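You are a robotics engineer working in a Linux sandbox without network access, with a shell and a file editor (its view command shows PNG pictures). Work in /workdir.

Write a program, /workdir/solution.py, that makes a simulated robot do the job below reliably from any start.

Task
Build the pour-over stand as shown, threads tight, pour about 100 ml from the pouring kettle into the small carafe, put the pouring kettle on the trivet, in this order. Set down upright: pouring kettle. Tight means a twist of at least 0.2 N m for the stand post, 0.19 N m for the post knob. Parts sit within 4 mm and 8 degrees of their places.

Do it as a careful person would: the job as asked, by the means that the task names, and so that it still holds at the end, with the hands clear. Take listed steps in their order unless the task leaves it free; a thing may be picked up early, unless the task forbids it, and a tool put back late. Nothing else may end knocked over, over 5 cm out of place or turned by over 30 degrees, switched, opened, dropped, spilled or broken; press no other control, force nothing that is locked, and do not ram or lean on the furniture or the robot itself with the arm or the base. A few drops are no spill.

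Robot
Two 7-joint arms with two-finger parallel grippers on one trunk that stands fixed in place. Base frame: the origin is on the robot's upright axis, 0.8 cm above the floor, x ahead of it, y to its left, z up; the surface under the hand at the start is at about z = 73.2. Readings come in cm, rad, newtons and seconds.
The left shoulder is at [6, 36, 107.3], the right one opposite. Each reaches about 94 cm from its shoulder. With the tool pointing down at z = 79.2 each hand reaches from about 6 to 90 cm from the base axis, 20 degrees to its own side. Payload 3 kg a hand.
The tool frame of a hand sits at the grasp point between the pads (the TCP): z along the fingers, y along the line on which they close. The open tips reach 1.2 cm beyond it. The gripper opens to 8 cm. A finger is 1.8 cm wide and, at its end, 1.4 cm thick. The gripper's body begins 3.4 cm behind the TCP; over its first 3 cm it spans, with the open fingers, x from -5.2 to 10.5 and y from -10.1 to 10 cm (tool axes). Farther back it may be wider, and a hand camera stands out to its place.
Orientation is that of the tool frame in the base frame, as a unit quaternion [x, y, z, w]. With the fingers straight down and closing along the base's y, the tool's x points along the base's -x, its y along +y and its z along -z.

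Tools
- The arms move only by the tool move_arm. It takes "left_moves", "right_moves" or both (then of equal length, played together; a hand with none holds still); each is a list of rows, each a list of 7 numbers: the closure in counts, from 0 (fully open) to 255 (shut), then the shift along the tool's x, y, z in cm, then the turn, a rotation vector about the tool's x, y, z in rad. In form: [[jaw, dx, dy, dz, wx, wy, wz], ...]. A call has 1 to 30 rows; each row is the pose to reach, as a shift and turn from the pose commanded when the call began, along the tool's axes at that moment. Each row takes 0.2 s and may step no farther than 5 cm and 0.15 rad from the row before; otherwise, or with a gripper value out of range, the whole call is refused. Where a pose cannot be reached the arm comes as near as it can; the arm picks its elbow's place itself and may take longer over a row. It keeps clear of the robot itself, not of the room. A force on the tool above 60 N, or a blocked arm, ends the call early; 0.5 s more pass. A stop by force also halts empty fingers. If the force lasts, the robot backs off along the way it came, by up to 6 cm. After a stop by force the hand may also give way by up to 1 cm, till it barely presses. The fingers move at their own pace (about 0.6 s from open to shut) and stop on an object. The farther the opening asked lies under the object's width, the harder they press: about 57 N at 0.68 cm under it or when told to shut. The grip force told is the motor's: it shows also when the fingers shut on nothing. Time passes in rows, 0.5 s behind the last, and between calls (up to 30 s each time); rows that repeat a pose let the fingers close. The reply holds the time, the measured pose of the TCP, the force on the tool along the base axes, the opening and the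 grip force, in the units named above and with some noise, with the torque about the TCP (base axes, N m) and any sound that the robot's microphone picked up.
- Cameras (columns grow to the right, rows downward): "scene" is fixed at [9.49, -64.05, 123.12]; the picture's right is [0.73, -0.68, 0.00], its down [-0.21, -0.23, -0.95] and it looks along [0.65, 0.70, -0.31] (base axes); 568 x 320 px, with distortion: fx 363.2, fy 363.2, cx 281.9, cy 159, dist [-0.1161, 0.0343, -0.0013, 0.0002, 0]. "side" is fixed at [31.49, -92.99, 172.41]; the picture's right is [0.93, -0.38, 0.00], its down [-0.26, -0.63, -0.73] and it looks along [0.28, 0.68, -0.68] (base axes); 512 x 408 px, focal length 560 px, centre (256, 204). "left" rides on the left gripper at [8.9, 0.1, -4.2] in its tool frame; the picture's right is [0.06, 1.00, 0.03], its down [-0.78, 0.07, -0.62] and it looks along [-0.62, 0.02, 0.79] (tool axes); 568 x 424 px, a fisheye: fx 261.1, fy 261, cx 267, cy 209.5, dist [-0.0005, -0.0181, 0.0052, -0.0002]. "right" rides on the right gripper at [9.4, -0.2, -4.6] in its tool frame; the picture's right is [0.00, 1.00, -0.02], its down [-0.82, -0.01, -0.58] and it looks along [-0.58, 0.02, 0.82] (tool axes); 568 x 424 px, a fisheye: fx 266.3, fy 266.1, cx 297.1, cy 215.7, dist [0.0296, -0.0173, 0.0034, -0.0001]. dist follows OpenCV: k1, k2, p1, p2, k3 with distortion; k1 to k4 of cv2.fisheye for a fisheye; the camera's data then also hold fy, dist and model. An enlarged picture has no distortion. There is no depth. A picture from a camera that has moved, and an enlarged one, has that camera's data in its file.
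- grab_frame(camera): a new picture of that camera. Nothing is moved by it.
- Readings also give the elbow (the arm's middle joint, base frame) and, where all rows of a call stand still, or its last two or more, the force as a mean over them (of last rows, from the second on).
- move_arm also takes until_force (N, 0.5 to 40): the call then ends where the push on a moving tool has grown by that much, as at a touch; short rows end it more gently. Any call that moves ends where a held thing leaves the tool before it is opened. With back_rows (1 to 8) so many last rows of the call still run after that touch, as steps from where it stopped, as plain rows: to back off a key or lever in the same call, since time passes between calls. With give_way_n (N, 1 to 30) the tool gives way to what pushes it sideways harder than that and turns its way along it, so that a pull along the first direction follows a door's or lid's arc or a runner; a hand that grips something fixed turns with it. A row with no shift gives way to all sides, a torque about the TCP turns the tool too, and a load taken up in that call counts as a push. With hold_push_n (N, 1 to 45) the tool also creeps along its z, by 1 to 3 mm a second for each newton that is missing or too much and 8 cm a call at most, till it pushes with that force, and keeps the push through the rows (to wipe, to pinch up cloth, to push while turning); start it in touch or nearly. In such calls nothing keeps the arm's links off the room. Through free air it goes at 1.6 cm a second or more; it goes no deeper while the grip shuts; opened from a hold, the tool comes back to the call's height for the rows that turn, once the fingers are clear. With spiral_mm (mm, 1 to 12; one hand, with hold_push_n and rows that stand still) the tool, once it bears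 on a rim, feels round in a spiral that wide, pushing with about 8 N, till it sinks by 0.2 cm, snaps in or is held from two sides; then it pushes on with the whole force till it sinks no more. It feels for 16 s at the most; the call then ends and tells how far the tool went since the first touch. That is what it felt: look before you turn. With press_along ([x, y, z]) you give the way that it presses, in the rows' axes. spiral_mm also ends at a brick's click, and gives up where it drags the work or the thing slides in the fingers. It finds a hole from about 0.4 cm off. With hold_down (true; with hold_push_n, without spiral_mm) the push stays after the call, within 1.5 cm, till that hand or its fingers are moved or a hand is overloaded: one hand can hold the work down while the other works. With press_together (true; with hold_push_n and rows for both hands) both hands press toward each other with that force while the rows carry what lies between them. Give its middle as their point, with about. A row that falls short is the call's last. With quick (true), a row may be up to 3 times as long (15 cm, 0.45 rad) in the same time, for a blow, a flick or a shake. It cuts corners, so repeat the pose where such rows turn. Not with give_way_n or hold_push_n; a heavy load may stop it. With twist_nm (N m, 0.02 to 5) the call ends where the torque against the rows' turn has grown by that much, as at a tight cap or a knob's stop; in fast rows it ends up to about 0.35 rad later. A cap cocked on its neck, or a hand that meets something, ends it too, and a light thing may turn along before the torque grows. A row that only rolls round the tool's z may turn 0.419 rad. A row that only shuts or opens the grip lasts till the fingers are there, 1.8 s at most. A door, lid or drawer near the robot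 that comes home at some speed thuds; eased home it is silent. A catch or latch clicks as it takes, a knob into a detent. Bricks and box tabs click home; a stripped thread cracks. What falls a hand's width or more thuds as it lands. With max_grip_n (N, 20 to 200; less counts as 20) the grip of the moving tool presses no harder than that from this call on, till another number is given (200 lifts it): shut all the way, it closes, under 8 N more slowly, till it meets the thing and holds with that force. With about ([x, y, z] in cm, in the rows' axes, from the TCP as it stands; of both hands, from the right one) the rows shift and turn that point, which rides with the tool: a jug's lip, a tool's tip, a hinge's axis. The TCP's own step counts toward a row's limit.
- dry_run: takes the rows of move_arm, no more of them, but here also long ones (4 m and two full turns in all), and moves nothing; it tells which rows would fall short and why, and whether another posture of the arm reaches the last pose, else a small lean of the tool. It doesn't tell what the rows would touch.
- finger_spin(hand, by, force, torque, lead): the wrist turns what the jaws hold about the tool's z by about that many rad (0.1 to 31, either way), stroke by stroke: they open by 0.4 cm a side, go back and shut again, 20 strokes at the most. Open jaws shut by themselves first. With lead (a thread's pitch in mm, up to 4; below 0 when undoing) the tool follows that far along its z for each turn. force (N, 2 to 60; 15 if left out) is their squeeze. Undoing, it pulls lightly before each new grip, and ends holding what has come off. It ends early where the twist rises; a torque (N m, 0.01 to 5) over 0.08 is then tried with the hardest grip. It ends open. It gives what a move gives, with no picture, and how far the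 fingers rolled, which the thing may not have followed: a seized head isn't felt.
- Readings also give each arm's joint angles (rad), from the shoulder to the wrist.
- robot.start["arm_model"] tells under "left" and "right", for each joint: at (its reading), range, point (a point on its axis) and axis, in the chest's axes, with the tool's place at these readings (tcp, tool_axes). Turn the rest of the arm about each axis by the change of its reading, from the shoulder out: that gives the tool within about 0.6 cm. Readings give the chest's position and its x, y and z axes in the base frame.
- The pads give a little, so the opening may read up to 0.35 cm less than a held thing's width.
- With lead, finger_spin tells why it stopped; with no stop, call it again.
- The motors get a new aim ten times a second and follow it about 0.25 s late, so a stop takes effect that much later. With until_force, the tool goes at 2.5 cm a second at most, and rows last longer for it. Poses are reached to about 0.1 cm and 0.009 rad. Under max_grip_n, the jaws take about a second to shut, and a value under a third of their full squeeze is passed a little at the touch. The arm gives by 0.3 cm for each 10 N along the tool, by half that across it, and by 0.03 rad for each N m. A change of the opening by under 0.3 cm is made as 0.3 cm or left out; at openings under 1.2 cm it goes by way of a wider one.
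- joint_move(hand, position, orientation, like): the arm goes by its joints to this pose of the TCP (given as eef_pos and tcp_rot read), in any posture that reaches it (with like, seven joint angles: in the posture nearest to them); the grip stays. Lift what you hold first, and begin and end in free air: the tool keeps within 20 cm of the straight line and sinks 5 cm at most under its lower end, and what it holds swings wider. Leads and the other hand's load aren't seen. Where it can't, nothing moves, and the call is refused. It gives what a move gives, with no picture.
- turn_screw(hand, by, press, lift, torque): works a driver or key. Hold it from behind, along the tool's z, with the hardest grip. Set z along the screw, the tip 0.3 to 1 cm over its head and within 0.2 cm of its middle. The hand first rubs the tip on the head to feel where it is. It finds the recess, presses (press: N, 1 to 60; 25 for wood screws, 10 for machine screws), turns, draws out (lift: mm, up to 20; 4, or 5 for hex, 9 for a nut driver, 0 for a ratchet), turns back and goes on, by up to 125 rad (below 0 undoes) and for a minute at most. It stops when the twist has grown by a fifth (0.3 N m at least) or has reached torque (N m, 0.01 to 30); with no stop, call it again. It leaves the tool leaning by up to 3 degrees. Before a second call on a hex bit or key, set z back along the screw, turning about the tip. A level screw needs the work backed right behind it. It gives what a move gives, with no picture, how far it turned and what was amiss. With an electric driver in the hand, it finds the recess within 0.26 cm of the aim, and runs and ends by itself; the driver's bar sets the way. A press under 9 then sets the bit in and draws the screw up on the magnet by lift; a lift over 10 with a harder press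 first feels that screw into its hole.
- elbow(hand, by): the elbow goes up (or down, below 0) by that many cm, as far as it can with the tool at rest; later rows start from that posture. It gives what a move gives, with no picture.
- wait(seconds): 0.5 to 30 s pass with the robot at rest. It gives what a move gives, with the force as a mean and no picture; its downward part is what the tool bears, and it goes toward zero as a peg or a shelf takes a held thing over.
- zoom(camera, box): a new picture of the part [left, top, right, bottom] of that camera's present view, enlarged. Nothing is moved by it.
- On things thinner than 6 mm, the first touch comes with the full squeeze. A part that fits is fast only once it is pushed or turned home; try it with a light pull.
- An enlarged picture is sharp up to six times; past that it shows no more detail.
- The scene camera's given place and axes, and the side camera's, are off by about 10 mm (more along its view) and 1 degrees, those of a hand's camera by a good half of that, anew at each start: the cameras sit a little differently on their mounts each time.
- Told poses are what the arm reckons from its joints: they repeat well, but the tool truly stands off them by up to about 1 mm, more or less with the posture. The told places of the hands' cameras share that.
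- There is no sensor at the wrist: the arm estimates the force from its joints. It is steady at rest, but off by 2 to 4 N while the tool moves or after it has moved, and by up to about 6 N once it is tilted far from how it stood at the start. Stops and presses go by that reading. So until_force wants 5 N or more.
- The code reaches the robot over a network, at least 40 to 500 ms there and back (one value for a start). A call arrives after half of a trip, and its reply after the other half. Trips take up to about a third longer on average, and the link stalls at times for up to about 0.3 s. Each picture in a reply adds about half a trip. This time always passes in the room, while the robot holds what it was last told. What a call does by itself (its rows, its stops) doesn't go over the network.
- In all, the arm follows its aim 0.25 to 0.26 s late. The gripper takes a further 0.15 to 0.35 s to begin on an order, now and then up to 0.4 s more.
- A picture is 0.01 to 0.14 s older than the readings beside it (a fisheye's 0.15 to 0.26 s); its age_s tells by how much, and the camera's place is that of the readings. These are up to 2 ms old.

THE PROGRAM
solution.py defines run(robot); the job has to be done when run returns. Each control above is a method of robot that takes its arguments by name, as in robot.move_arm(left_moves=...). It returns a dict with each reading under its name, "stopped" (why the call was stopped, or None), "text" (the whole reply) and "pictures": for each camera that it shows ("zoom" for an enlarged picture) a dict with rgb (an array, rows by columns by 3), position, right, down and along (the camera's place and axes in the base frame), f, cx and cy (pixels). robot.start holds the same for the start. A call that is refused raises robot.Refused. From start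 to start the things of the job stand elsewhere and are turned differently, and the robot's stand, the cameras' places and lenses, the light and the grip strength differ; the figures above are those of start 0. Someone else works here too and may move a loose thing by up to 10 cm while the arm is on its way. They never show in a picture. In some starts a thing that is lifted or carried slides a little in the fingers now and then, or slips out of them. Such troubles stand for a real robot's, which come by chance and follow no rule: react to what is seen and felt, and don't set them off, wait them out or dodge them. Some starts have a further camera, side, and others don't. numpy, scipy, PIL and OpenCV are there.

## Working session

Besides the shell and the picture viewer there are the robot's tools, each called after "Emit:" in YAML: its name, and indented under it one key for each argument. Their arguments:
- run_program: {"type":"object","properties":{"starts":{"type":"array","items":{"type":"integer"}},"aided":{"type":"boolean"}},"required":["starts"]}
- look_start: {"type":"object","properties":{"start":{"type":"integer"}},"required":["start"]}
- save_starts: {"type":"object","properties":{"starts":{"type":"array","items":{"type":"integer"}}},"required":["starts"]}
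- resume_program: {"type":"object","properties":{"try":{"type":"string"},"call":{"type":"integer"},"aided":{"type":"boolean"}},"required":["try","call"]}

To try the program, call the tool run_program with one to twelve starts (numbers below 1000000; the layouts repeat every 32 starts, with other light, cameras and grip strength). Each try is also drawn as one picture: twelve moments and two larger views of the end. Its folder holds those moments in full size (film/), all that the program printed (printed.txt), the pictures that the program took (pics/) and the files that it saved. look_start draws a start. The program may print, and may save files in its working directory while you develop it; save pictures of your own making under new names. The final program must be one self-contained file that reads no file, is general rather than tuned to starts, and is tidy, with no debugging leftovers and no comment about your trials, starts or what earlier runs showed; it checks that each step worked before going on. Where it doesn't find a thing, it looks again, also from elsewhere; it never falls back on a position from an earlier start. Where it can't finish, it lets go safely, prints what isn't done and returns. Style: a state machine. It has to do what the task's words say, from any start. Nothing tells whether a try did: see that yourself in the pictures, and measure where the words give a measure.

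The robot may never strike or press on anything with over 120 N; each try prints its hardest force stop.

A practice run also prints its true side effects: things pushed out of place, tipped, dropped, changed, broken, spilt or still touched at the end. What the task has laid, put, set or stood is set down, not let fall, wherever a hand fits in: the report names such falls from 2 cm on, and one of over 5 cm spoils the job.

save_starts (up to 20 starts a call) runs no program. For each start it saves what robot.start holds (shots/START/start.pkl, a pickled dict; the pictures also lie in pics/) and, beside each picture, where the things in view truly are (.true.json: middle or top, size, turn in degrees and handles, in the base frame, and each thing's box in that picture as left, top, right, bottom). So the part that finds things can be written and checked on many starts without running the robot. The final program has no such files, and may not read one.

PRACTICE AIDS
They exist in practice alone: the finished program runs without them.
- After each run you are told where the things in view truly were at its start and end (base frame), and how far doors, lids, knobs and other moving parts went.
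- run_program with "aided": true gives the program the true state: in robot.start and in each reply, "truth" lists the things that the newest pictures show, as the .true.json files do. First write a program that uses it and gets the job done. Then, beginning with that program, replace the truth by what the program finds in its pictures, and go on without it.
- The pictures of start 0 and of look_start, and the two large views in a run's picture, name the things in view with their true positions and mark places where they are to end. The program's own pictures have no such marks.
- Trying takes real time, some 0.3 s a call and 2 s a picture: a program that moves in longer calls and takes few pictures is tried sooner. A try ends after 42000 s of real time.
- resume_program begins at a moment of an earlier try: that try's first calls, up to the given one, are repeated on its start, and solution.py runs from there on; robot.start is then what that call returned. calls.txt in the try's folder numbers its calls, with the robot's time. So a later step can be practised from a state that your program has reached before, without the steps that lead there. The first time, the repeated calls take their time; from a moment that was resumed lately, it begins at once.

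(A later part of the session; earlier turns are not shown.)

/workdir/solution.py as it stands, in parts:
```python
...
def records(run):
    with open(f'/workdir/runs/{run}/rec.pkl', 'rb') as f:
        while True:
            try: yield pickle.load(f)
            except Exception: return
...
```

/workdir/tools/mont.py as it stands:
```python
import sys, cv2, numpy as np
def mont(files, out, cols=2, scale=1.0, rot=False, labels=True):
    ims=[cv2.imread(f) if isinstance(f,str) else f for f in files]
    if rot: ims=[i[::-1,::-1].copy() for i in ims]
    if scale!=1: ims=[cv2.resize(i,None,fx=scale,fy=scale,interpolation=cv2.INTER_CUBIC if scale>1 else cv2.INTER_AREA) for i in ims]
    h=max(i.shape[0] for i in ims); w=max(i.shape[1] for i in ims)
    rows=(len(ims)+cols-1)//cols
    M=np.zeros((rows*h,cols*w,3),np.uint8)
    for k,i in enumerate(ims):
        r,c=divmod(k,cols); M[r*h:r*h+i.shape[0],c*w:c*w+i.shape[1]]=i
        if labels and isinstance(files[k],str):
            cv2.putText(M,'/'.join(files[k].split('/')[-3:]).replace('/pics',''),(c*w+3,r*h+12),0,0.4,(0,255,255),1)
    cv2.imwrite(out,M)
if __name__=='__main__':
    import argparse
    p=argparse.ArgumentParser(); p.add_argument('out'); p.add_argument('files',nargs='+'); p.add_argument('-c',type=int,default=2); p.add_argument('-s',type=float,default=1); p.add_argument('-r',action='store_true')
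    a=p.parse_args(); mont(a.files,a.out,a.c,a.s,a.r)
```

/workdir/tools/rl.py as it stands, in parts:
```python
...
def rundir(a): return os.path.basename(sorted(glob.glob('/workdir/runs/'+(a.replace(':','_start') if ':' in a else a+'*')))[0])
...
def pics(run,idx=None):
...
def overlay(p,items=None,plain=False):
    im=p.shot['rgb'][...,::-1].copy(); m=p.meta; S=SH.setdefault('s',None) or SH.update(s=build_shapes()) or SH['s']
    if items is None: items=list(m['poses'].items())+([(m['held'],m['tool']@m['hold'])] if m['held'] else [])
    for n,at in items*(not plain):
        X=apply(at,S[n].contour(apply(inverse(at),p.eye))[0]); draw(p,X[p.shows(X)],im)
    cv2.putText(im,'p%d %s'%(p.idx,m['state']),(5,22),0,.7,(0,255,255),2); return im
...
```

Emit:
run_program:
  starts: [324,325,313,1004,1029,1039,1075,1127,1071,1013]
  aided: true

```text
start 324: the program ran to its end; ended at 1180 s after 590 calls; force stops 0; side effects: none; picture: runs/083_start324/film.png
truly, at the start (base frame, cm): cork pad middle [67.6, 12.4, 75.4], turned -108.0 degrees; small carafe middle [70.7, 28.1, 80.9], turned 95.0 degrees; brass arm middle [62.8, -1.1, 75.7], turned -106.0 degrees; cone dripper middle [84.6, 13.7, 78.3], turned -122.0 degrees; stand post middle [75.3, 14.8, 76.1], turned -38.0 degrees; post knob middle [82.7, 25.7, 75.7], turned -4.0 degrees; pouring kettle middle [72.4, -28.9, 79.8], turned -35.0 degrees; trivet top [62.1, -15.0, 75.4], turned -178.0 degrees; trivet middle [62.1, -15.0, 75.1], turned -88.0 degrees
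truly, at the end (base frame, cm): cork pad middle [76.0, -5.0, 76.8], turned -125.0 degrees; small carafe middle [76.0, -5.0, 83.4], turned 18.0 degrees; brass arm middle [76.0, -1.2, 92.2], turned -92.0 degrees; cone dripper middle [75.9, -4.9, 93.6], turned -108.0 degrees; stand post middle [76.2, 4.2, 85.5], turned -133.0 degrees; post knob middle [76.2, 4.2, 94.2], turned -19.0 degrees; pouring kettle middle [61.5, -14.8, 80.6], turned -15.0 degrees; trivet top [62.1, -15.0, 75.4], turned -178.0 degrees
truly, parts that move: sample box inner wall turns from 90 (shut) to 0 (open) degrees: -0 at the start, -0 to -0 on the way, -0 at the end; sample box wall top turns from 90 (shut) to 0 (open) degrees: -0 at the start, -0 to -0 on the way, -0 at the end; sample box right front ear turns from 90 (shut) to 0 (open) degrees: -0 at the start, -0 to -0 on the way, -0 at the end; sample box left front ear turns from 90 (shut) to 0 (open) degrees: -0 at the start, -0 to -0 on the way, -0 at the end; sample box front wall turns from 90 (shut) to 0 (open) degrees: -0 at the start, -0 to -0 on the way, -0 at the end; sample box right side turns from 90 (shut) to 0 (open) degrees: -0 at the start, -0 to -0 on the way, -0 at the end; sample box left side turns from 90 (shut) to 0 (open) degrees: -0 at the start, -0 to -0 on the way, -0 at the end
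All done; the carafe holds about 99 ml.
poured 99 cpu 108

start 325: the program ran to its end; ended at 1089 s after 612 calls; force stops 0; side effects: none; picture: runs/083_start325/film.png
truly, at the start (base frame, cm): cork pad middle [59.7, 18.9, 74.9], turned -106.0 degrees; small carafe middle [61.8, 36.4, 80.3], turned -125.0 degrees; brass arm middle [56.7, 7.5, 75.2], turned -70.0 degrees; cone dripper middle [70.3, 22.7, 77.8], turned 102.0 degrees; stand post middle [84.2, 22.5, 75.6], turned 54.0 degrees; post knob middle [59.0, 26.8, 75.1], turned 11.0 degrees; pouring kettle middle [65.4, -24.3, 79.3], turned 9.0 degrees; trivet top [60.0, -9.5, 74.9], turned 167.0 degrees
truly, at the end (base frame, cm): cork pad middle [72.1, 1.3, 76.3], turned -146.0 degrees; small carafe middle [72.0, 1.3, 82.8], turned 140.0 degrees; brass arm middle [72.1, 5.3, 91.7], turned -89.0 degrees; cone dripper middle [72.1, 1.5, 93.1], turned 42.0 degrees; stand post middle [72.0, 10.7, 84.9], turned 153.0 degrees; post knob middle [72.0, 10.7, 93.6], turned 1.0 degrees; pouring kettle middle [59.4, -9.5, 80.1], turned -1.0 degrees; trivet top [60.0, -9.5, 74.9], turned 167.0 degrees
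truly, parts that move: sample box inner wall turns from 90 (shut) to 0 (open) degrees: -0 at the start, -0 to -0 on the way, -0 at the end; sample box wall top turns from 90 (shut) to 0 (open) degrees: -0 at the start, -0 to -0 on the way, -0 at the end; sample box front wall turns from 90 (shut) to 0 (open) degrees: -0 at the start, -0 to -0 on the way, -0 at the end; sample box left front ear turns from 90 (shut) to 0 (open) degrees: -0 at the start, -0 to -0 on the way, -0 at the end; sample box right front ear turns from 90 (shut) to 0 (open) degrees: -0 at the start, -0 to -0 on the way, -0 at the end; sample box right side turns from 90 (shut) to 0 (open) degrees: -0 at the start, -0 to -0 on the way, -0 at the end; sample box left side turns from 90 (shut) to 0 (open) degrees: -0 at the start, -0 to -0 on the way, -0 at the end
Trouble in LIFT: the post has left the fingers
Trouble in PICK: the knob has been moved
All done; the carafe holds about 101 ml.
poured 101 cpu 123

start 313: the program ran to its end; ended at 1090 s after 630 calls; force stops 0; side effects: none; picture: runs/083_start313/film.png
truly, at the start (base frame, cm): cork pad middle [67.6, 4.1, 74.0], turned -100.0 degrees; small carafe middle [92.9, 13.2, 79.5], turned 81.0 degrees; brass arm middle [64.8, -8.5, 74.3], turned -113.0 degrees; cone dripper middle [78.7, 7.3, 76.9], turned 146.0 degrees; stand post middle [64.9, 12.8, 82.3], turned -119.0 degrees; post knob middle [66.7, 21.7, 74.3], turned 159.0 degrees; pouring kettle middle [77.8, -34.7, 78.5], turned 129.0 degrees; trivet top [61.1, -25.3, 74.1], turned -175.0 degrees
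truly, at the end (base frame, cm): cork pad middle [74.9, -12.9, 75.4], turned -131.0 degrees; small carafe middle [74.9, -12.9, 82.0], turned 53.0 degrees; brass arm middle [76.0, -9.2, 90.9], turned -107.0 degrees; cone dripper middle [74.8, -13.0, 92.2], turned 130.0 degrees; stand post middle [77.5, -4.0, 84.1], turned -163.0 degrees; post knob middle [77.5, -4.1, 92.8], turned 87.0 degrees; pouring kettle middle [61.5, -24.9, 79.3], turned -133.0 degrees; trivet top [61.1, -25.3, 74.1], turned -175.0 degrees
truly, parts that move: sample box inner wall turns from 90 (shut) to 0 (open) degrees: -0 at the start, -0 to -0 on the way, -0 at the end; sample box wall top turns from 90 (shut) to 0 (open) degrees: -0 at the start, -0 to -0 on the way, -0 at the end; sample box left front ear turns from 90 (shut) to 0 (open) degrees: -0 at the start, -0 to -0 on the way, -0 at the end; sample box front wall turns from 90 (shut) to 0 (open) degrees: -0 at the start, -0 to -0 on the way, -0 at the end; sample box right front ear turns from 90 (shut) to 0 (open) degrees: -0 at the start, -0 to -0 on the way, -0 at the end; sample box right side turns from 90 (shut) to 0 (open) degrees: -0 at the start, -0 to -0 on the way, -0 at the end
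Trouble in LIFT: the post has left the fingers
Trouble in LIFT: the post has left the fingers
All done; the carafe holds about 102 ml.
poured 102 cpu 117

start 1004: the program ran to its end; ended at 472 s after 288 calls; force stops 0; side effects: none; picture: runs/083_start1004/film.png
truly, at the start (base frame, cm): cork pad middle [81.0, 20.3, 74.9], turned -89.0 degrees; small carafe middle [62.2, 14.9, 80.3], turned -69.0 degrees; brass arm middle [58.1, -6.2, 75.2], turned -99.0 degrees; cone dripper middle [73.9, 12.5, 77.7], turned -115.0 degrees; stand post middle [57.0, 26.0, 75.3], turned 89.0 degrees; post knob middle [82.6, 11.6, 75.1], turned 105.0 degrees; pouring kettle middle [75.4, -34.0, 79.3], turned 176.0 degrees; trivet top [58.0, -22.3, 74.9], turned -174.0 degrees; trivet middle [58.0, -22.3, 74.6], turned -84.0 degrees
truly, at the end (base frame, cm): cork pad middle [70.9, -5.8, 76.7], turned 11.0 degrees; small carafe middle [62.2, 14.9, 80.3], turned -69.0 degrees; brass arm middle [58.1, -6.2, 75.2], turned -99.0 degrees; cone dripper middle [73.9, 12.5, 77.7], turned -115.0 degrees; stand post middle [57.0, 26.0, 75.3], turned 89.0 degrees; post knob middle [82.6, 11.6, 75.1], turned 105.0 degrees; pouring kettle middle [75.4, -34.0, 79.3], turned 176.0 degrees; trivet top [58.0, -22.3, 74.9], turned -174.0 degrees
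truly, parts that move: sample box inner wall turns from 90 (shut) to 0 (open) degrees: -0 at the start, -0 to -0 on the way, -0 at the end; sample box wall top turns from 90 (shut) to 0 (open) degrees: -0 at the start, -0 to -0 on the way, -0 at the end; sample box left front ear turns from 90 (shut) to 0 (open) degrees: -0 at the start, -0 to -0 on the way, -0 at the end; sample box front wall turns from 90 (shut) to 0 (open) degrees: -0 at the start, -0 to -0 on the way, -0 at the end; sample box right front ear turns from 90 (shut) to 0 (open) degrees: -0 at the start, -0 to -0 on the way, -0 at the end
Trouble in CARRY: the left hand did not arrive: stopped (left hand): the held thing left the tool; the commanded pose is now the measured one
Trouble in SEARCH: the cork pad was not found
Trouble in SEARCH: the cork pad was not found
Trouble in SEARCH: the cork pad was not found
Trouble in SEARCH: the cork pad was not found
Trouble in SEARCH: the cork pad was not found
Trouble in SEARCH: the cork pad was not found
Trouble in SEARCH: the cork pad was not found
Not done: lay the cork pad in the base
Not done: stand the carafe on the pad
Not done: screw the post onto the base
Not done: put the brass arm on the post
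Not done: screw the knob onto the post
Not done: set the dripper in the ring
Not done: pour 100 ml into the carafe
Not done: put the kettle on the trivet
poured 0 cpu 88

start 1029: the program ran to its end; ended at 1233 s after 607 calls; force stops 0; side effects: none; picture: runs/083_start1029/film.png
truly, at the start (base frame, cm): cork pad middle [59.7, 18.9, 74.9], turned -106.0 degrees; small carafe middle [61.8, 36.4, 80.3], turned -125.0 degrees; brass arm middle [56.7, 7.5, 75.2], turned -70.0 degrees; cone dripper middle [70.3, 22.7, 77.8], turned 102.0 degrees; stand post middle [84.3, 22.6, 75.6], turned 54.0 degrees; post knob middle [59.0, 26.8, 75.1], turned 11.0 degrees; pouring kettle middle [65.4, -24.3, 79.3], turned 9.0 degrees; trivet top [60.0, -9.5, 74.9], turned 167.0 degrees; trivet middle [60.0, -9.5, 74.6], turned -103.0 degrees
truly, at the end (base frame, cm): cork pad middle [71.8, 1.3, 76.3], turned -147.0 degrees; small carafe middle [71.8, 1.3, 82.8], turned 133.0 degrees; brass arm middle [71.5, 5.3, 91.7], turned -86.0 degrees; cone dripper middle [71.8, 1.5, 93.1], turned 21.0 degrees; stand post middle [71.1, 10.7, 84.9], turned -160.0 degrees; post knob middle [71.1, 10.7, 93.6], turned 129.0 degrees; pouring kettle middle [59.4, -9.4, 80.1], turned 0.0 degrees; trivet top [60.0, -9.5, 74.9], turned 167.0 degrees
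truly, parts that move: sample box inner wall turns from 90 (shut) to 0 (open) degrees: -0 at the start, -0 to -0 on the way, -0 at the end; sample box wall top turns from 90 (shut) to 0 (open) degrees: -0 at the start, -0 to -0 on the way, -0 at the end; sample box front wall turns from 90 (shut) to 0 (open) degrees: -0 at the start, -0 to -0 on the way, -0 at the end; sample box left front ear turns from 90 (shut) to 0 (open) degrees: -0 at the start, -0 to -0 on the way, -0 at the end; sample box right front ear turns from 90 (shut) to 0 (open) degrees: -0 at the start, -0 to -0 on the way, -0 at the end; sample box right side turns from 90 (shut) to 0 (open) degrees: -0 at the start, -0 to -0 on the way, -0 at the end; sample box left side turns from 90 (shut) to 0 (open) degrees: -0 at the start, -0 to -0 on the way, -0 at the end
Trouble in PICK: the dripper has been moved
All done; the carafe holds about 99 ml.
poured 99 cpu 118

start 1039: the program ran to its end; ended at 1257 s after 678 calls; force stops 0; side effects: none; picture: runs/083_start1039/film.png
truly, at the start (base frame, cm): cork pad middle [67.7, 17.9, 74.2], turned -78.0 degrees; small carafe middle [92.2, 29.7, 79.6], turned -141.0 degrees; brass arm middle [63.4, 5.8, 74.5], turned -115.0 degrees; cone dripper middle [85.5, 20.4, 77.0], turned 85.0 degrees; stand post middle [74.7, 27.5, 74.9], turned -96.0 degrees; post knob middle [69.5, 28.4, 74.4], turned -89.0 degrees; pouring kettle middle [74.3, -24.7, 78.6], turned -165.0 degrees; trivet top [62.4, -11.6, 74.2], turned 166.0 degrees
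truly, at the end (base frame, cm): cork pad middle [75.3, 0.2, 75.6], turned 74.0 degrees; small carafe middle [75.3, 0.2, 82.1], turned 143.0 degrees; brass arm middle [76.3, 4.0, 91.0], turned -100.0 degrees; cone dripper middle [75.6, 0.2, 92.3], turned 44.0 degrees; stand post middle [77.2, 9.3, 84.2], turned 177.0 degrees; post knob middle [77.2, 9.3, 92.9], turned -127.0 degrees; pouring kettle middle [62.9, -11.4, 79.4], turned -165.0 degrees; trivet top [62.4, -11.6, 74.2], turned 166.0 degrees
truly, parts that move: sample box inner wall turns from 90 (shut) to 0 (open) degrees: -0 at the start, -0 to -0 on the way, -0 at the end; sample box wall top turns from 90 (shut) to 0 (open) degrees: -0 at the start, -0 to -0 on the way, -0 at the end; sample box front wall turns from 90 (shut) to 0 (open) degrees: -0 at the start, -0 to -0 on the way, -0 at the end; sample box left front ear turns from 90 (shut) to 0 (open) degrees: -0 at the start, -0 to -0 on the way, -0 at the end; sample box right front ear turns from 90 (shut) to 0 (open) degrees: -0 at the start, -0 to -0 on the way, -0 at the end; sample box right side turns from 90 (shut) to 0 (open) degrees: -0 at the start, -0 to -0 on the way, -0 at the end
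Trouble in PICK: the cork pad is not where it was
Trouble in CARRY: the left hand did not arrive: stopped (left hand): the held thing left the tool; the commanded pose is now the measured one
Trouble in CHECK: the cork pad is not in its place
Trouble in CARRY: no free way was found for the left arm
Trouble in CARRY: no free way was found for the left arm
Trouble in CARRY: no free way was found for the left arm
Trouble in AIM: the cork pad has turned in the fingers
Trouble in CHECK: the brass arm is not in its place
All done; the carafe holds about 101 ml.
poured 101 cpu 122

start 1075: the program ran to its end; ended at 906 s after 554 calls; force stops 0; side effects: none; picture: runs/083_start1075/film.png
truly, at the start (base frame, cm): cork pad middle [64.6, 44.2, 74.8], turned -119.0 degrees; small carafe middle [72.4, 52.3, 80.3], turned 42.0 degrees; brass arm middle [67.2, 23.8, 75.1], turned -87.0 degrees; cone dripper middle [82.7, 51.8, 77.7], turned 87.0 degrees; stand post middle [76.9, 39.8, 75.5], turned 24.0 degrees; post knob middle [77.4, 46.1, 75.1], turned -127.0 degrees; pouring kettle middle [83.5, -5.3, 79.2], turned 178.0 degrees; trivet top [72.1, 9.1, 74.9], turned -157.0 degrees
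truly, at the end (base frame, cm): cork pad middle [80.1, 22.0, 76.2], turned -123.0 degrees; small carafe middle [80.2, 22.0, 82.8], turned 21.0 degrees; brass arm middle [80.3, 25.9, 91.6], turned -95.0 degrees; cone dripper middle [80.0, 22.1, 93.0], turned -7.0 degrees; stand post middle [80.8, 31.3, 84.9], turned -152.0 degrees; post knob middle [80.8, 31.3, 93.6], turned -114.0 degrees; pouring kettle middle [72.9, 9.2, 80.0], turned 180.0 degrees; trivet top [72.1, 9.1, 74.9], turned -157.0 degrees
truly, parts that move: sample box inner wall turns from 90 (shut) to 0 (open) degrees: -0 at the start, -0 to -0 on the way, -0 at the end; sample box wall top turns from 90 (shut) to 0 (open) degrees: -0 at the start, -0 to -0 on the way, -0 at the end; sample box front wall turns from 90 (shut) to 0 (open) degrees: -0 at the start, -0 to -0 on the way, -0 at the end; sample box right front ear turns from 90 (shut) to 0 (open) degrees: -0 at the start, -0 to -0 on the way, -0 at the end; sample box left front ear turns from 90 (shut) to 0 (open) degrees: -0 at the start, -0 to -0 on the way, -0 at the end; sample box right side turns from 90 (shut) to 0 (open) degrees: -0 at the start, -0 to -0 on the way, -0 at the end; sample box right back ear turns from 90 (shut) to 0 (open) degrees: 0 at the start, 0 to 0 on the way, 0 at the end; sample box back wall turns from 90 (shut) to 0 (open) degrees: -0 at the start, -0 to -0 on the way, -0 at the end
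All done; the carafe holds about 97 ml.
poured 97 cpu 91

start 1127: the program ran to its end; ended at 1272 s after 679 calls; force stops 0; side effects: none; picture: runs/083_start1127/film.png
truly, at the start (base frame, cm): cork pad middle [52.7, 18.4, 75.3], turned -60.0 degrees; small carafe middle [59.6, 27.1, 80.8], turned 109.0 degrees; brass arm middle [57.6, 5.7, 75.6], turned -65.0 degrees; cone dripper middle [72.7, 29.4, 78.2], turned -89.0 degrees; stand post middle [69.1, 36.6, 76.0], turned 152.0 degrees; post knob middle [67.1, 18.3, 75.6], turned 158.0 degrees; pouring kettle middle [69.1, -24.8, 79.8], turned 7.0 degrees; trivet top [63.6, -10.4, 75.4], turned -167.0 degrees
truly, at the end (base frame, cm): cork pad middle [73.2, 2.7, 76.7], turned -90.0 degrees; small carafe middle [73.2, 2.6, 83.3], turned 79.0 degrees; brass arm middle [71.3, 6.1, 92.2], turned -60.0 degrees; cone dripper middle [73.1, 2.8, 93.5], turned 0.0 degrees; stand post middle [68.6, 10.8, 85.4], turned -158.0 degrees; post knob middle [68.6, 10.8, 94.1], turned 149.0 degrees; pouring kettle middle [63.1, -10.4, 80.6], turned 0.0 degrees; trivet top [63.6, -10.4, 75.4], turned -167.0 degrees
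truly, parts that move: sample box inner wall turns from 90 (shut) to 0 (open) degrees: -0 at the start, -0 to -0 on the way, -0 at the end; sample box wall top turns from 90 (shut) to 0 (open) degrees: -0 at the start, -0 to -0 on the way, -0 at the end; sample box front wall turns from 90 (shut) to 0 (open) degrees: -0 at the start, -0 to -0 on the way, -0 at the end; sample box left front ear turns from 90 (shut) to 0 (open) degrees: -0 at the start, -0 to -0 on the way, -0 at the end; sample box right front ear turns from 90 (shut) to 0 (open) degrees: -0 at the start, -0 to -0 on the way, -0 at the end; sample box right side turns from 90 (shut) to 0 (open) degrees: -0 at the start, -0 to -0 on the way, -0 at the end; sample box left side turns from 90 (shut) to 0 (open) degrees: -0 at the start, -0 to -0 on the way, -0 at the end
Trouble in PICK: the hand met something on its way to the post
Trouble in PICK: the post has been moved
All done; the carafe holds about 100 ml.
poured 100 cpu 139

start 1071: the program ran to its end; ended at 1013 s after 528 calls; force stops 0; side effects: none; picture: runs/083_start1071/film.png
truly, at the start (base frame, cm): cork pad middle [67.7, 17.9, 74.2], turned -78.0 degrees; small carafe middle [92.2, 29.7, 79.6], turned -141.0 degrees; brass arm middle [63.4, 5.8, 74.5], turned -115.0 degrees; cone dripper middle [85.5, 20.4, 77.0], turned 85.0 degrees; stand post middle [74.7, 27.3, 74.9], turned -96.0 degrees; post knob middle [69.5, 28.4, 74.4], turned -89.0 degrees; pouring kettle middle [74.3, -24.7, 78.6], turned -165.0 degrees; trivet top [62.4, -11.6, 74.2], turned 166.0 degrees; trivet middle [62.4, -11.6, 73.9], turned -104.0 degrees
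truly, at the end (base frame, cm): cork pad middle [76.0, 0.2, 75.6], turned 16.0 degrees; small carafe middle [76.1, -0.1, 82.1], turned 158.0 degrees; brass arm middle [77.1, 3.8, 91.0], turned -106.0 degrees; cone dripper middle [76.0, 0.2, 92.3], turned 25.0 degrees; stand post middle [78.6, 9.0, 84.2], turned 180.0 degrees; post knob middle [78.6, 9.0, 92.9], turned -155.0 degrees; pouring kettle middle [63.0, -11.4, 79.4], turned -165.0 degrees; trivet top [62.4, -11.6, 74.2], turned 166.0 degrees
truly, parts that move: sample box inner wall turns from 90 (shut) to 0 (open) degrees: -0 at the start, -0 to -0 on the way, -0 at the end; sample box wall top turns from 90 (shut) to 0 (open) degrees: -0 at the start, -0 to -0 on the way, -0 at the end; sample box front wall turns from 90 (shut) to 0 (open) degrees: -0 at the start, -0 to -0 on the way, -0 at the end; sample box left front ear turns from 90 (shut) to 0 (open) degrees: -0 at the start, -0 to -0 on the way, -0 at the end; sample box right front ear turns from 90 (shut) to 0 (open) degrees: -0 at the start, -0 to -0 on the way, -0 at the end; sample box right side turns from 90 (shut) to 0 (open) degrees: -0 at the start, -0 to -0 on the way, -0 at the end
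All done; the carafe holds about 97 ml.
poured 97 cpu 89

start 1013: the program ran to its end; ended at 1148 s after 725 calls; force stops 0; side effects: none; picture: runs/083_start1013/film.png
truly, at the start (base frame, cm): cork pad middle [66.6, 6.3, 74.4], turned 98.0 degrees; small carafe middle [91.3, 9.5, 79.8], turned 147.0 degrees; brass arm middle [63.8, -9.7, 74.7], turned -112.0 degrees; cone dripper middle [72.5, 18.3, 77.3], turned 47.0 degrees; stand post middle [61.3, 19.4, 74.8], turned 148.0 degrees; post knob middle [77.4, 2.8, 74.6], turned 130.0 degrees; pouring kettle middle [65.2, -42.8, 78.8], turned -32.0 degrees; trivet top [62.0, -26.8, 74.4], turned 161.0 degrees; trivet middle [62.0, -26.8, 74.1], turned -109.0 degrees; stand base middle [76.1, -10.6, 75.2], turned -90.0 degrees
truly, at the end (base frame, cm): cork pad middle [75.8, -13.6, 75.8], turned 95.0 degrees; small carafe middle [75.8, -13.7, 82.3], turned 145.0 degrees; brass arm middle [76.1, -9.8, 91.2], turned -92.0 degrees; cone dripper middle [76.0, -13.7, 92.6], turned 29.0 degrees; stand post middle [76.3, -4.4, 84.5], turned -63.0 degrees; post knob middle [76.3, -4.4, 93.2], turned 161.0 degrees; pouring kettle middle [61.4, -26.5, 79.6], turned -30.0 degrees; trivet top [62.0, -26.8, 74.4], turned 161.0 degrees
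truly, parts that move: sample box inner wall turns from 90 (shut) to 0 (open) degrees: -0 at the start, -0 to -0 on the way, -0 at the end; sample box wall top turns from 90 (shut) to 0 (open) degrees: -0 at the start, -0 to -0 on the way, -0 at the end; sample box front wall turns from 90 (shut) to 0 (open) degrees: -0 at the start, -0 to -0 on the way, -0 at the end; sample box left front ear turns from 90 (shut) to 0 (open) degrees: -0 at the start, -0 to -0 on the way, -0 at the end; sample box right front ear turns from 90 (shut) to 0 (open) degrees: -0 at the start, -0 to -0 on the way, -0 at the end; sample box right side turns from 90 (shut) to 0 (open) degrees: -0 at the start, -0 to -0 on the way, -0 at the end; sample box left side turns from 90 (shut) to 0 (open) degrees: -0 at the start, -0 to -0 on the way, -0 at the end
Trouble in SCREW: the base is not where it was
All done; the carafe holds about 103 ml.
poured 103 cpu 119
```

```bash
cd /workdir && cp tmp/final_076.py solution.py; sed -n '/^PICK/,$p' runs/083_start1004/log.txt | cut -c1-150 | head -24; cd tools; python - <<'E'
from rl import *
P=[p for p in pics('083:1004') if p.meta['state']=='SEARCH'][:3]
print([ {k:t[k] for k in ('centre','tilt','foot_top_z')} for r in records(rundir('083:1004')) if r[0]=='call' for t in r[3].get('truth') or [] if t['name']=='cork pad'][-1], P[0].meta['poses']['room'][2,3])
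Q=[p for p in pics('083:1039') if p.meta['step']==['cork pad'] and p.meta['state'] in ('CHECK','LIFT','AIM')]
print([(p.idx,p.meta['state']) for p in Q])
mont([overlay(p,plain=True) for p in P]+[overlay(p) for p in Q[1:4]],'/workdir/tmp/a.png',3,.65)
E
```

```text
PICK ['cork pad'] left  call 47 t 78.2 cpu 34 cost 3.3
    around p19 post like=1.07
    measure p20 cork pad by=[0.01 0.14 0.  ] like=1.07 err=[ 0.02 -0.01 -0.2 ]
    measure p21 cork pad by=[ 0.01 -0.01  0.  ] like=1.06 err=[ 0.02 -0.02 -0.2 ]
LIFT ['cork pad'] left  call 58 t 101.7 cpu 36 cost 3.3
    hold p22 cork pad by=[-0.    0.   -0.05] rot=[-0.02 -0.25 -0.03] like=1.2 err=[-0.03 -0.02 -0.12]
CARRY ['cork pad'] left  call 60 t 104.0 cpu 36 cost 3.3
    REFUSED joint_move it found no way there; nothing moved
    ! joint_move  stopped (left hand): the held thing left the tool; the commanded pose is now the measured one {'heard': 'thud', 'posture off': np.fl
Trouble in CARRY: the left hand did not arrive: stopped (left hand): the held thing left the tool; the commanded pose is now the measured one
RECOVER ['cork pad'] left  call 63 t 114.3 cpu 38 cost 0.9
SEARCH ['cork pad'] left  call 65 t 117.1 cpu 38 cost 0.9
    search p24 cork pad merit=[0.77 0.68]
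    search p25 cork pad merit=[0.8 0.7]
    search p26 cork pad merit=[0.85 0.81 0.53]
    search p27 cork pad merit=[0.84 0.75]
    search p28 cork pad merit=[0.83 0.56]
Trouble in SEARCH: the cork pad was not found
RECOVER ['cork pad'] left  call 97 t 167.6 cpu 45 cost 1.1
SEARCH ['cork pad'] left  call 98 t 169.8 cpu 45 cost 1.1
    search p30 cork pad merit=[0.78 0.75]
    search p31 cork pad merit=[0.71 0.65 0.54]
    search p32 cork pad merit=[0.63 0.59]
    search p33 cork pad merit=[0.61 0.58]
{'centre': [70.9, -5.8, 76.7], 'tilt': 0, 'foot_top_z': [76.0, 77.4]} 74.00405053734953
[(26, 'LIFT'), (34, 'LIFT'), (35, 'LIFT'), (36, 'AIM'), (37, 'AIM'), (38, 'AIM'), (39, 'AIM'), (41, 'CHECK'), (46, 'LIFT'), (47, 'LIFT'), (52, 'AIM'), (53, 'AIM'), (56, 'AIM'), (57, 'AIM'), (60, 'LIFT'), (61, 'AIM'), (62, 'AIM'), (63, 'AIM'), (64, 'AIM'), (65, 'CHECK')]
```

View /workdir/tmp/a.png

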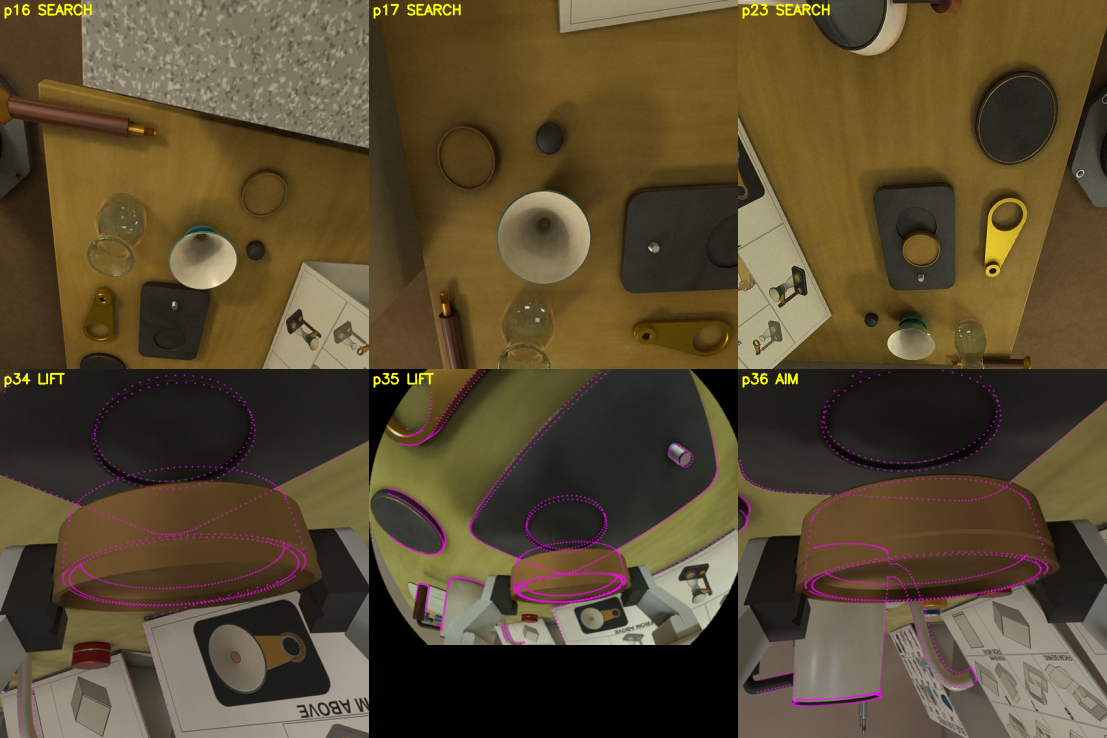

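```bash
cd /workdir && awk '/held thing left/{f=1} f' runs/083_start1039/log.txt | cut -c1-135 | sed "s/\['cork pad'\]//; s/ cpu.*//" | sed -n '3,84p'; cd tools; python - <<'E'
from rl import *
last=None;pic=-1
for r in records(rundir('083:1039')):
    if r[0]=='pic': pic=r[3]
    if r[0]=='call' and pic<66:
        for t in r[3].get('truth') or []:
            if t['name']=='cork pad' and t['centre']!=last: last=t['centre']; print(pic,t['centre'],t['tilt'],end='; ')
E
```

```text
RECOVER  left  call 71 t 135.5
SEARCH  left  call 73 t 138.7
    search p28 cork pad merit=[1.09 0.83 0.26]
    search p29 cork pad merit=[0.93 0.84 0.21]
    search p30 cork pad merit=[1.17 1.04 0.41]
SEARCH  left  call 89 t 166.3
PLAN  left  call 89 t 166.3
PICK  left  call 89 t 166.3
    measure p32 cork pad by=[-0.19  0.    0.  ] like=1.02 err=[ 0.27 -0.24 -0.55]
    measure p33 cork pad by=[ 0.16 -0.04 -0.  ] like=0.95 err=[ 0.43 -0.28 -0.55]
LIFT  left  call 98 t 184.1
    hold p35 cork pad by=[-0.2   0.   -0.23] rot=[ 0.03  3.21 -0.08] like=1.15 err=[ 0.41 -0.44 -0.32]
CARRY  left  call 101 t 186.8
AIM  left  call 103 t 191.9
    hold p36 cork pad by=[ 0.    0.   -0.02] rot=[ 0.02 -0.18 -0.06] like=1.1 err=[ 0.12 -0.6  -0.2 ]
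    measure p38 base by=[-0.11 -0.01 -0.  ] like=1.38 err=[-0.04  0.11 -0.12]
    hold p39 cork pad by=[0.01 0.   0.  ] rot=[ 0.04 -0.07 -0.12] like=1.11 err=[ 0.15 -0.58 -0.24]
    aim p39 miss=[0.03 0.04]
SEAT  left  call 108 t 196.2
    hold p40 cork pad by=[0.01 0.   0.  ] rot=[ 0.03  0.02 -0.09] like=1.12 err=[ 0.08 -0.57 -0.22]
    seat p40 high=0.3
    spiral p40 high=0.29
RELEASE  left  call 111 t 219.0
CHECK  left  call 113 t 224.6
    measure p41 base by=[ 0.12 -0.04 -0.  ] like=1.51 err=[-0.02 -0.02 -0.12]
    check p41 cork pad off=[-0.15  0.54  0.  ] rot=[ 0.   -0.01 -0.  ] like=1.45 err=[ 0.   -0.12 -0.42]
Trouble in CHECK: the cork pad is not in its place
RECOVER  left  call 116 t 227.3
SEARCH  left  call 117 t 228.9
    search p43 cork pad merit=[1.48 1.42 0.3 ]
SEARCH  left  call 125 t 240.7
PLAN  left  call 125 t 240.7
PICK  left  call 125 t 240.7
    measure p44 cork pad by=[ 0.12 -0.05 -0.  ] like=1.06 err=[ 0.1  -0.01 -0.13]
    measure p45 cork pad by=[ 0.06 -0.06 -0.  ] like=0.93 err=[ 0.15 -0.07 -0.13]
LIFT  left  call 133 t 258.1
    hold p47 cork pad by=[-1.05  0.    1.7 ] rot=[ 0.01 44.57 -0.03] like=1.01 err=[ 0.62 -0.17 -1.24]
CARRY  left  call 136 t 260.8
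Trouble in CARRY: no free way was found for the left arm
RECOVER  left  call 136 t 260.8
SEARCH  left  call 136 t 260.8
PLAN  left  call 136 t 260.8
    hold p48 cork pad by=[-0.    0.    0.01] rot=[-0.   -0.22 -0.07] like=1.0 err=[ 0.63 -0.17 -1.25]
CARRY  left  call 137 t 260.8
Trouble in CARRY: no free way was found for the left arm
RECOVER  left  call 137 t 260.8
SEARCH  left  call 137 t 260.8
PLAN  left  call 137 t 260.8
    hold p49 cork pad by=[-0.    0.    0.01] rot=[-0.   -0.11 -0.05] like=1.0 err=[ 0.64 -0.18 -1.25]
CARRY  left  call 138 t 260.8
Trouble in CARRY: no free way was found for the left arm
RECOVER  left  call 138 t 260.8
SEARCH  left via call 138 t 260.8
PLAN  left via call 138 t 260.8
    hold p51 cork pad by=[-2.01 -0.01  0.63] rot=[  0.02 -33.02   0.18] like=1.11 err=[ 3.75 -1.37 -0.55]
CARRY  left via call 140 t 260.8
AIM  left via call 144 t 273.3
    hold p53 cork pad by=[ 1.59  0.   -1.68] rot=[-0.01 32.01  0.02] like=1.1 err=[ 0.7  -0.19 -1.04]
Trouble in AIM: the cork pad has turned in the fingers
RECOVER  left via call 146 t 273.3
SEARCH  left via call 146 t 273.3
PLAN  left via call 146 t 273.3
    hold p55 cork pad by=[ 1.6   0.   -0.55] rot=[  0.   -36.91   0.08] like=1.17 err=[ 0.22 -0.06 -0.21]
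CARRY  left via call 148 t 273.3
AIM  left via call 150 t 279.4
    hold p56 cork pad by=[-0.   -0.   -0.02] rot=[-0.02 -0.09  0.09] like=1.01 err=[ 0.17 -0.02 -0.27]
    hold p57 cork pad by=[-0.   -0.   -0.01] rot=[-0.01  0.03  0.05] like=1.02 err=[ 0.23 -0.07 -0.27]
    aim p57 miss=[ 0.02 -0.03]
SEAT  left via call 153 t 282.9
    seat p57 high=0.08
RELEASE  left via call 154 t 287.9
SEARCH  left via call 156 t 292.6
PLAN  left via call 156 t 292.6
PICK  left  call 156 t 292.6
    measure p58 cork pad by=[-0.08  0.01  0.  ] like=1.21 err=[ 0.03 -0.03 -0.12]
    measure p59 cork pad by=[-0.02 -0.02 -0.  ] like=1.27 err=[ 0.01 -0.05 -0.12]
LIFT  left  call 164 t 307.2
    hold p60 cork pad by=[-0.02 -0.   -0.  ] rot=[ 0.02  0.07 -0.04] like=1.28 err=[ 0.02 -0.01 -0.01]
CARRY  left  call 166 t 309.8
AIM  left  call 169 t 316.0
    hold p61 cork pad by=[-0.01 -0.    0.  ] rot=[ 0.03  0.43 -0.06] like=1.36 err=[ 0.03  0.08 -0.11]
    measure p62 base by=[ 0.06  0.02 -0.  ] like=1.4 err=[ 0.04  0.   -0.12]
-1 [67.7, 17.9, 74.2] 0; 18 [65.0, 22.9, 74.2] 0; 25 [64.9, 22.9, 74.2] 0; 25 [64.9, 22.9, 78.2] 0; 26 [64.9, 22.9, 78.1] 0; 26 [67.1, 23.5, 90.9] 0; 26 [74.7, 0.8, 76.0] 8; 33 [74.8, 0.9, 76.0] 8; 33 [74.8, 0.9, 80.0] 8; 35 [75.7, 0.7, 79.3] 1; 38 [75.6, 0.7, 77.4] 1; 39 [75.7, 0.7, 76.0] 1; 40 [75.7, 0.8, 76.0] 1; 40 [75.7, 0.7, 75.9] 6; 45 [75.7, 0.7, 79.9] 6; 51 [74.5, 1.3, 92.8] 6; 51 [54.1, -21.3, 90.8] 8; 51 [54.8, -22.3, 77.8] 8; 55 [58.5, -23.3, 78.4] 4; 56 [58.5, -23.3, 76.0] 5; 57 [58.6, -23.4, 74.4] 4; 57 [58.6, -23.3, 74.2] 0; 59 [58.6, -23.3, 78.2] 0; 60 [58.6, -23.3, 78.1] 0; 60 [72.7, -1.3, 98.9] 0; 60 [75.8, 0.0, 79.2] 1; 62 [75.9, 0.0, 77.2] 0; 63 [75.8, 0.0, 77.1] 0; 64 [75.9, 0.0, 75.6] 0; 64 [75.8, 0.0, 75.6] 0; 
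```

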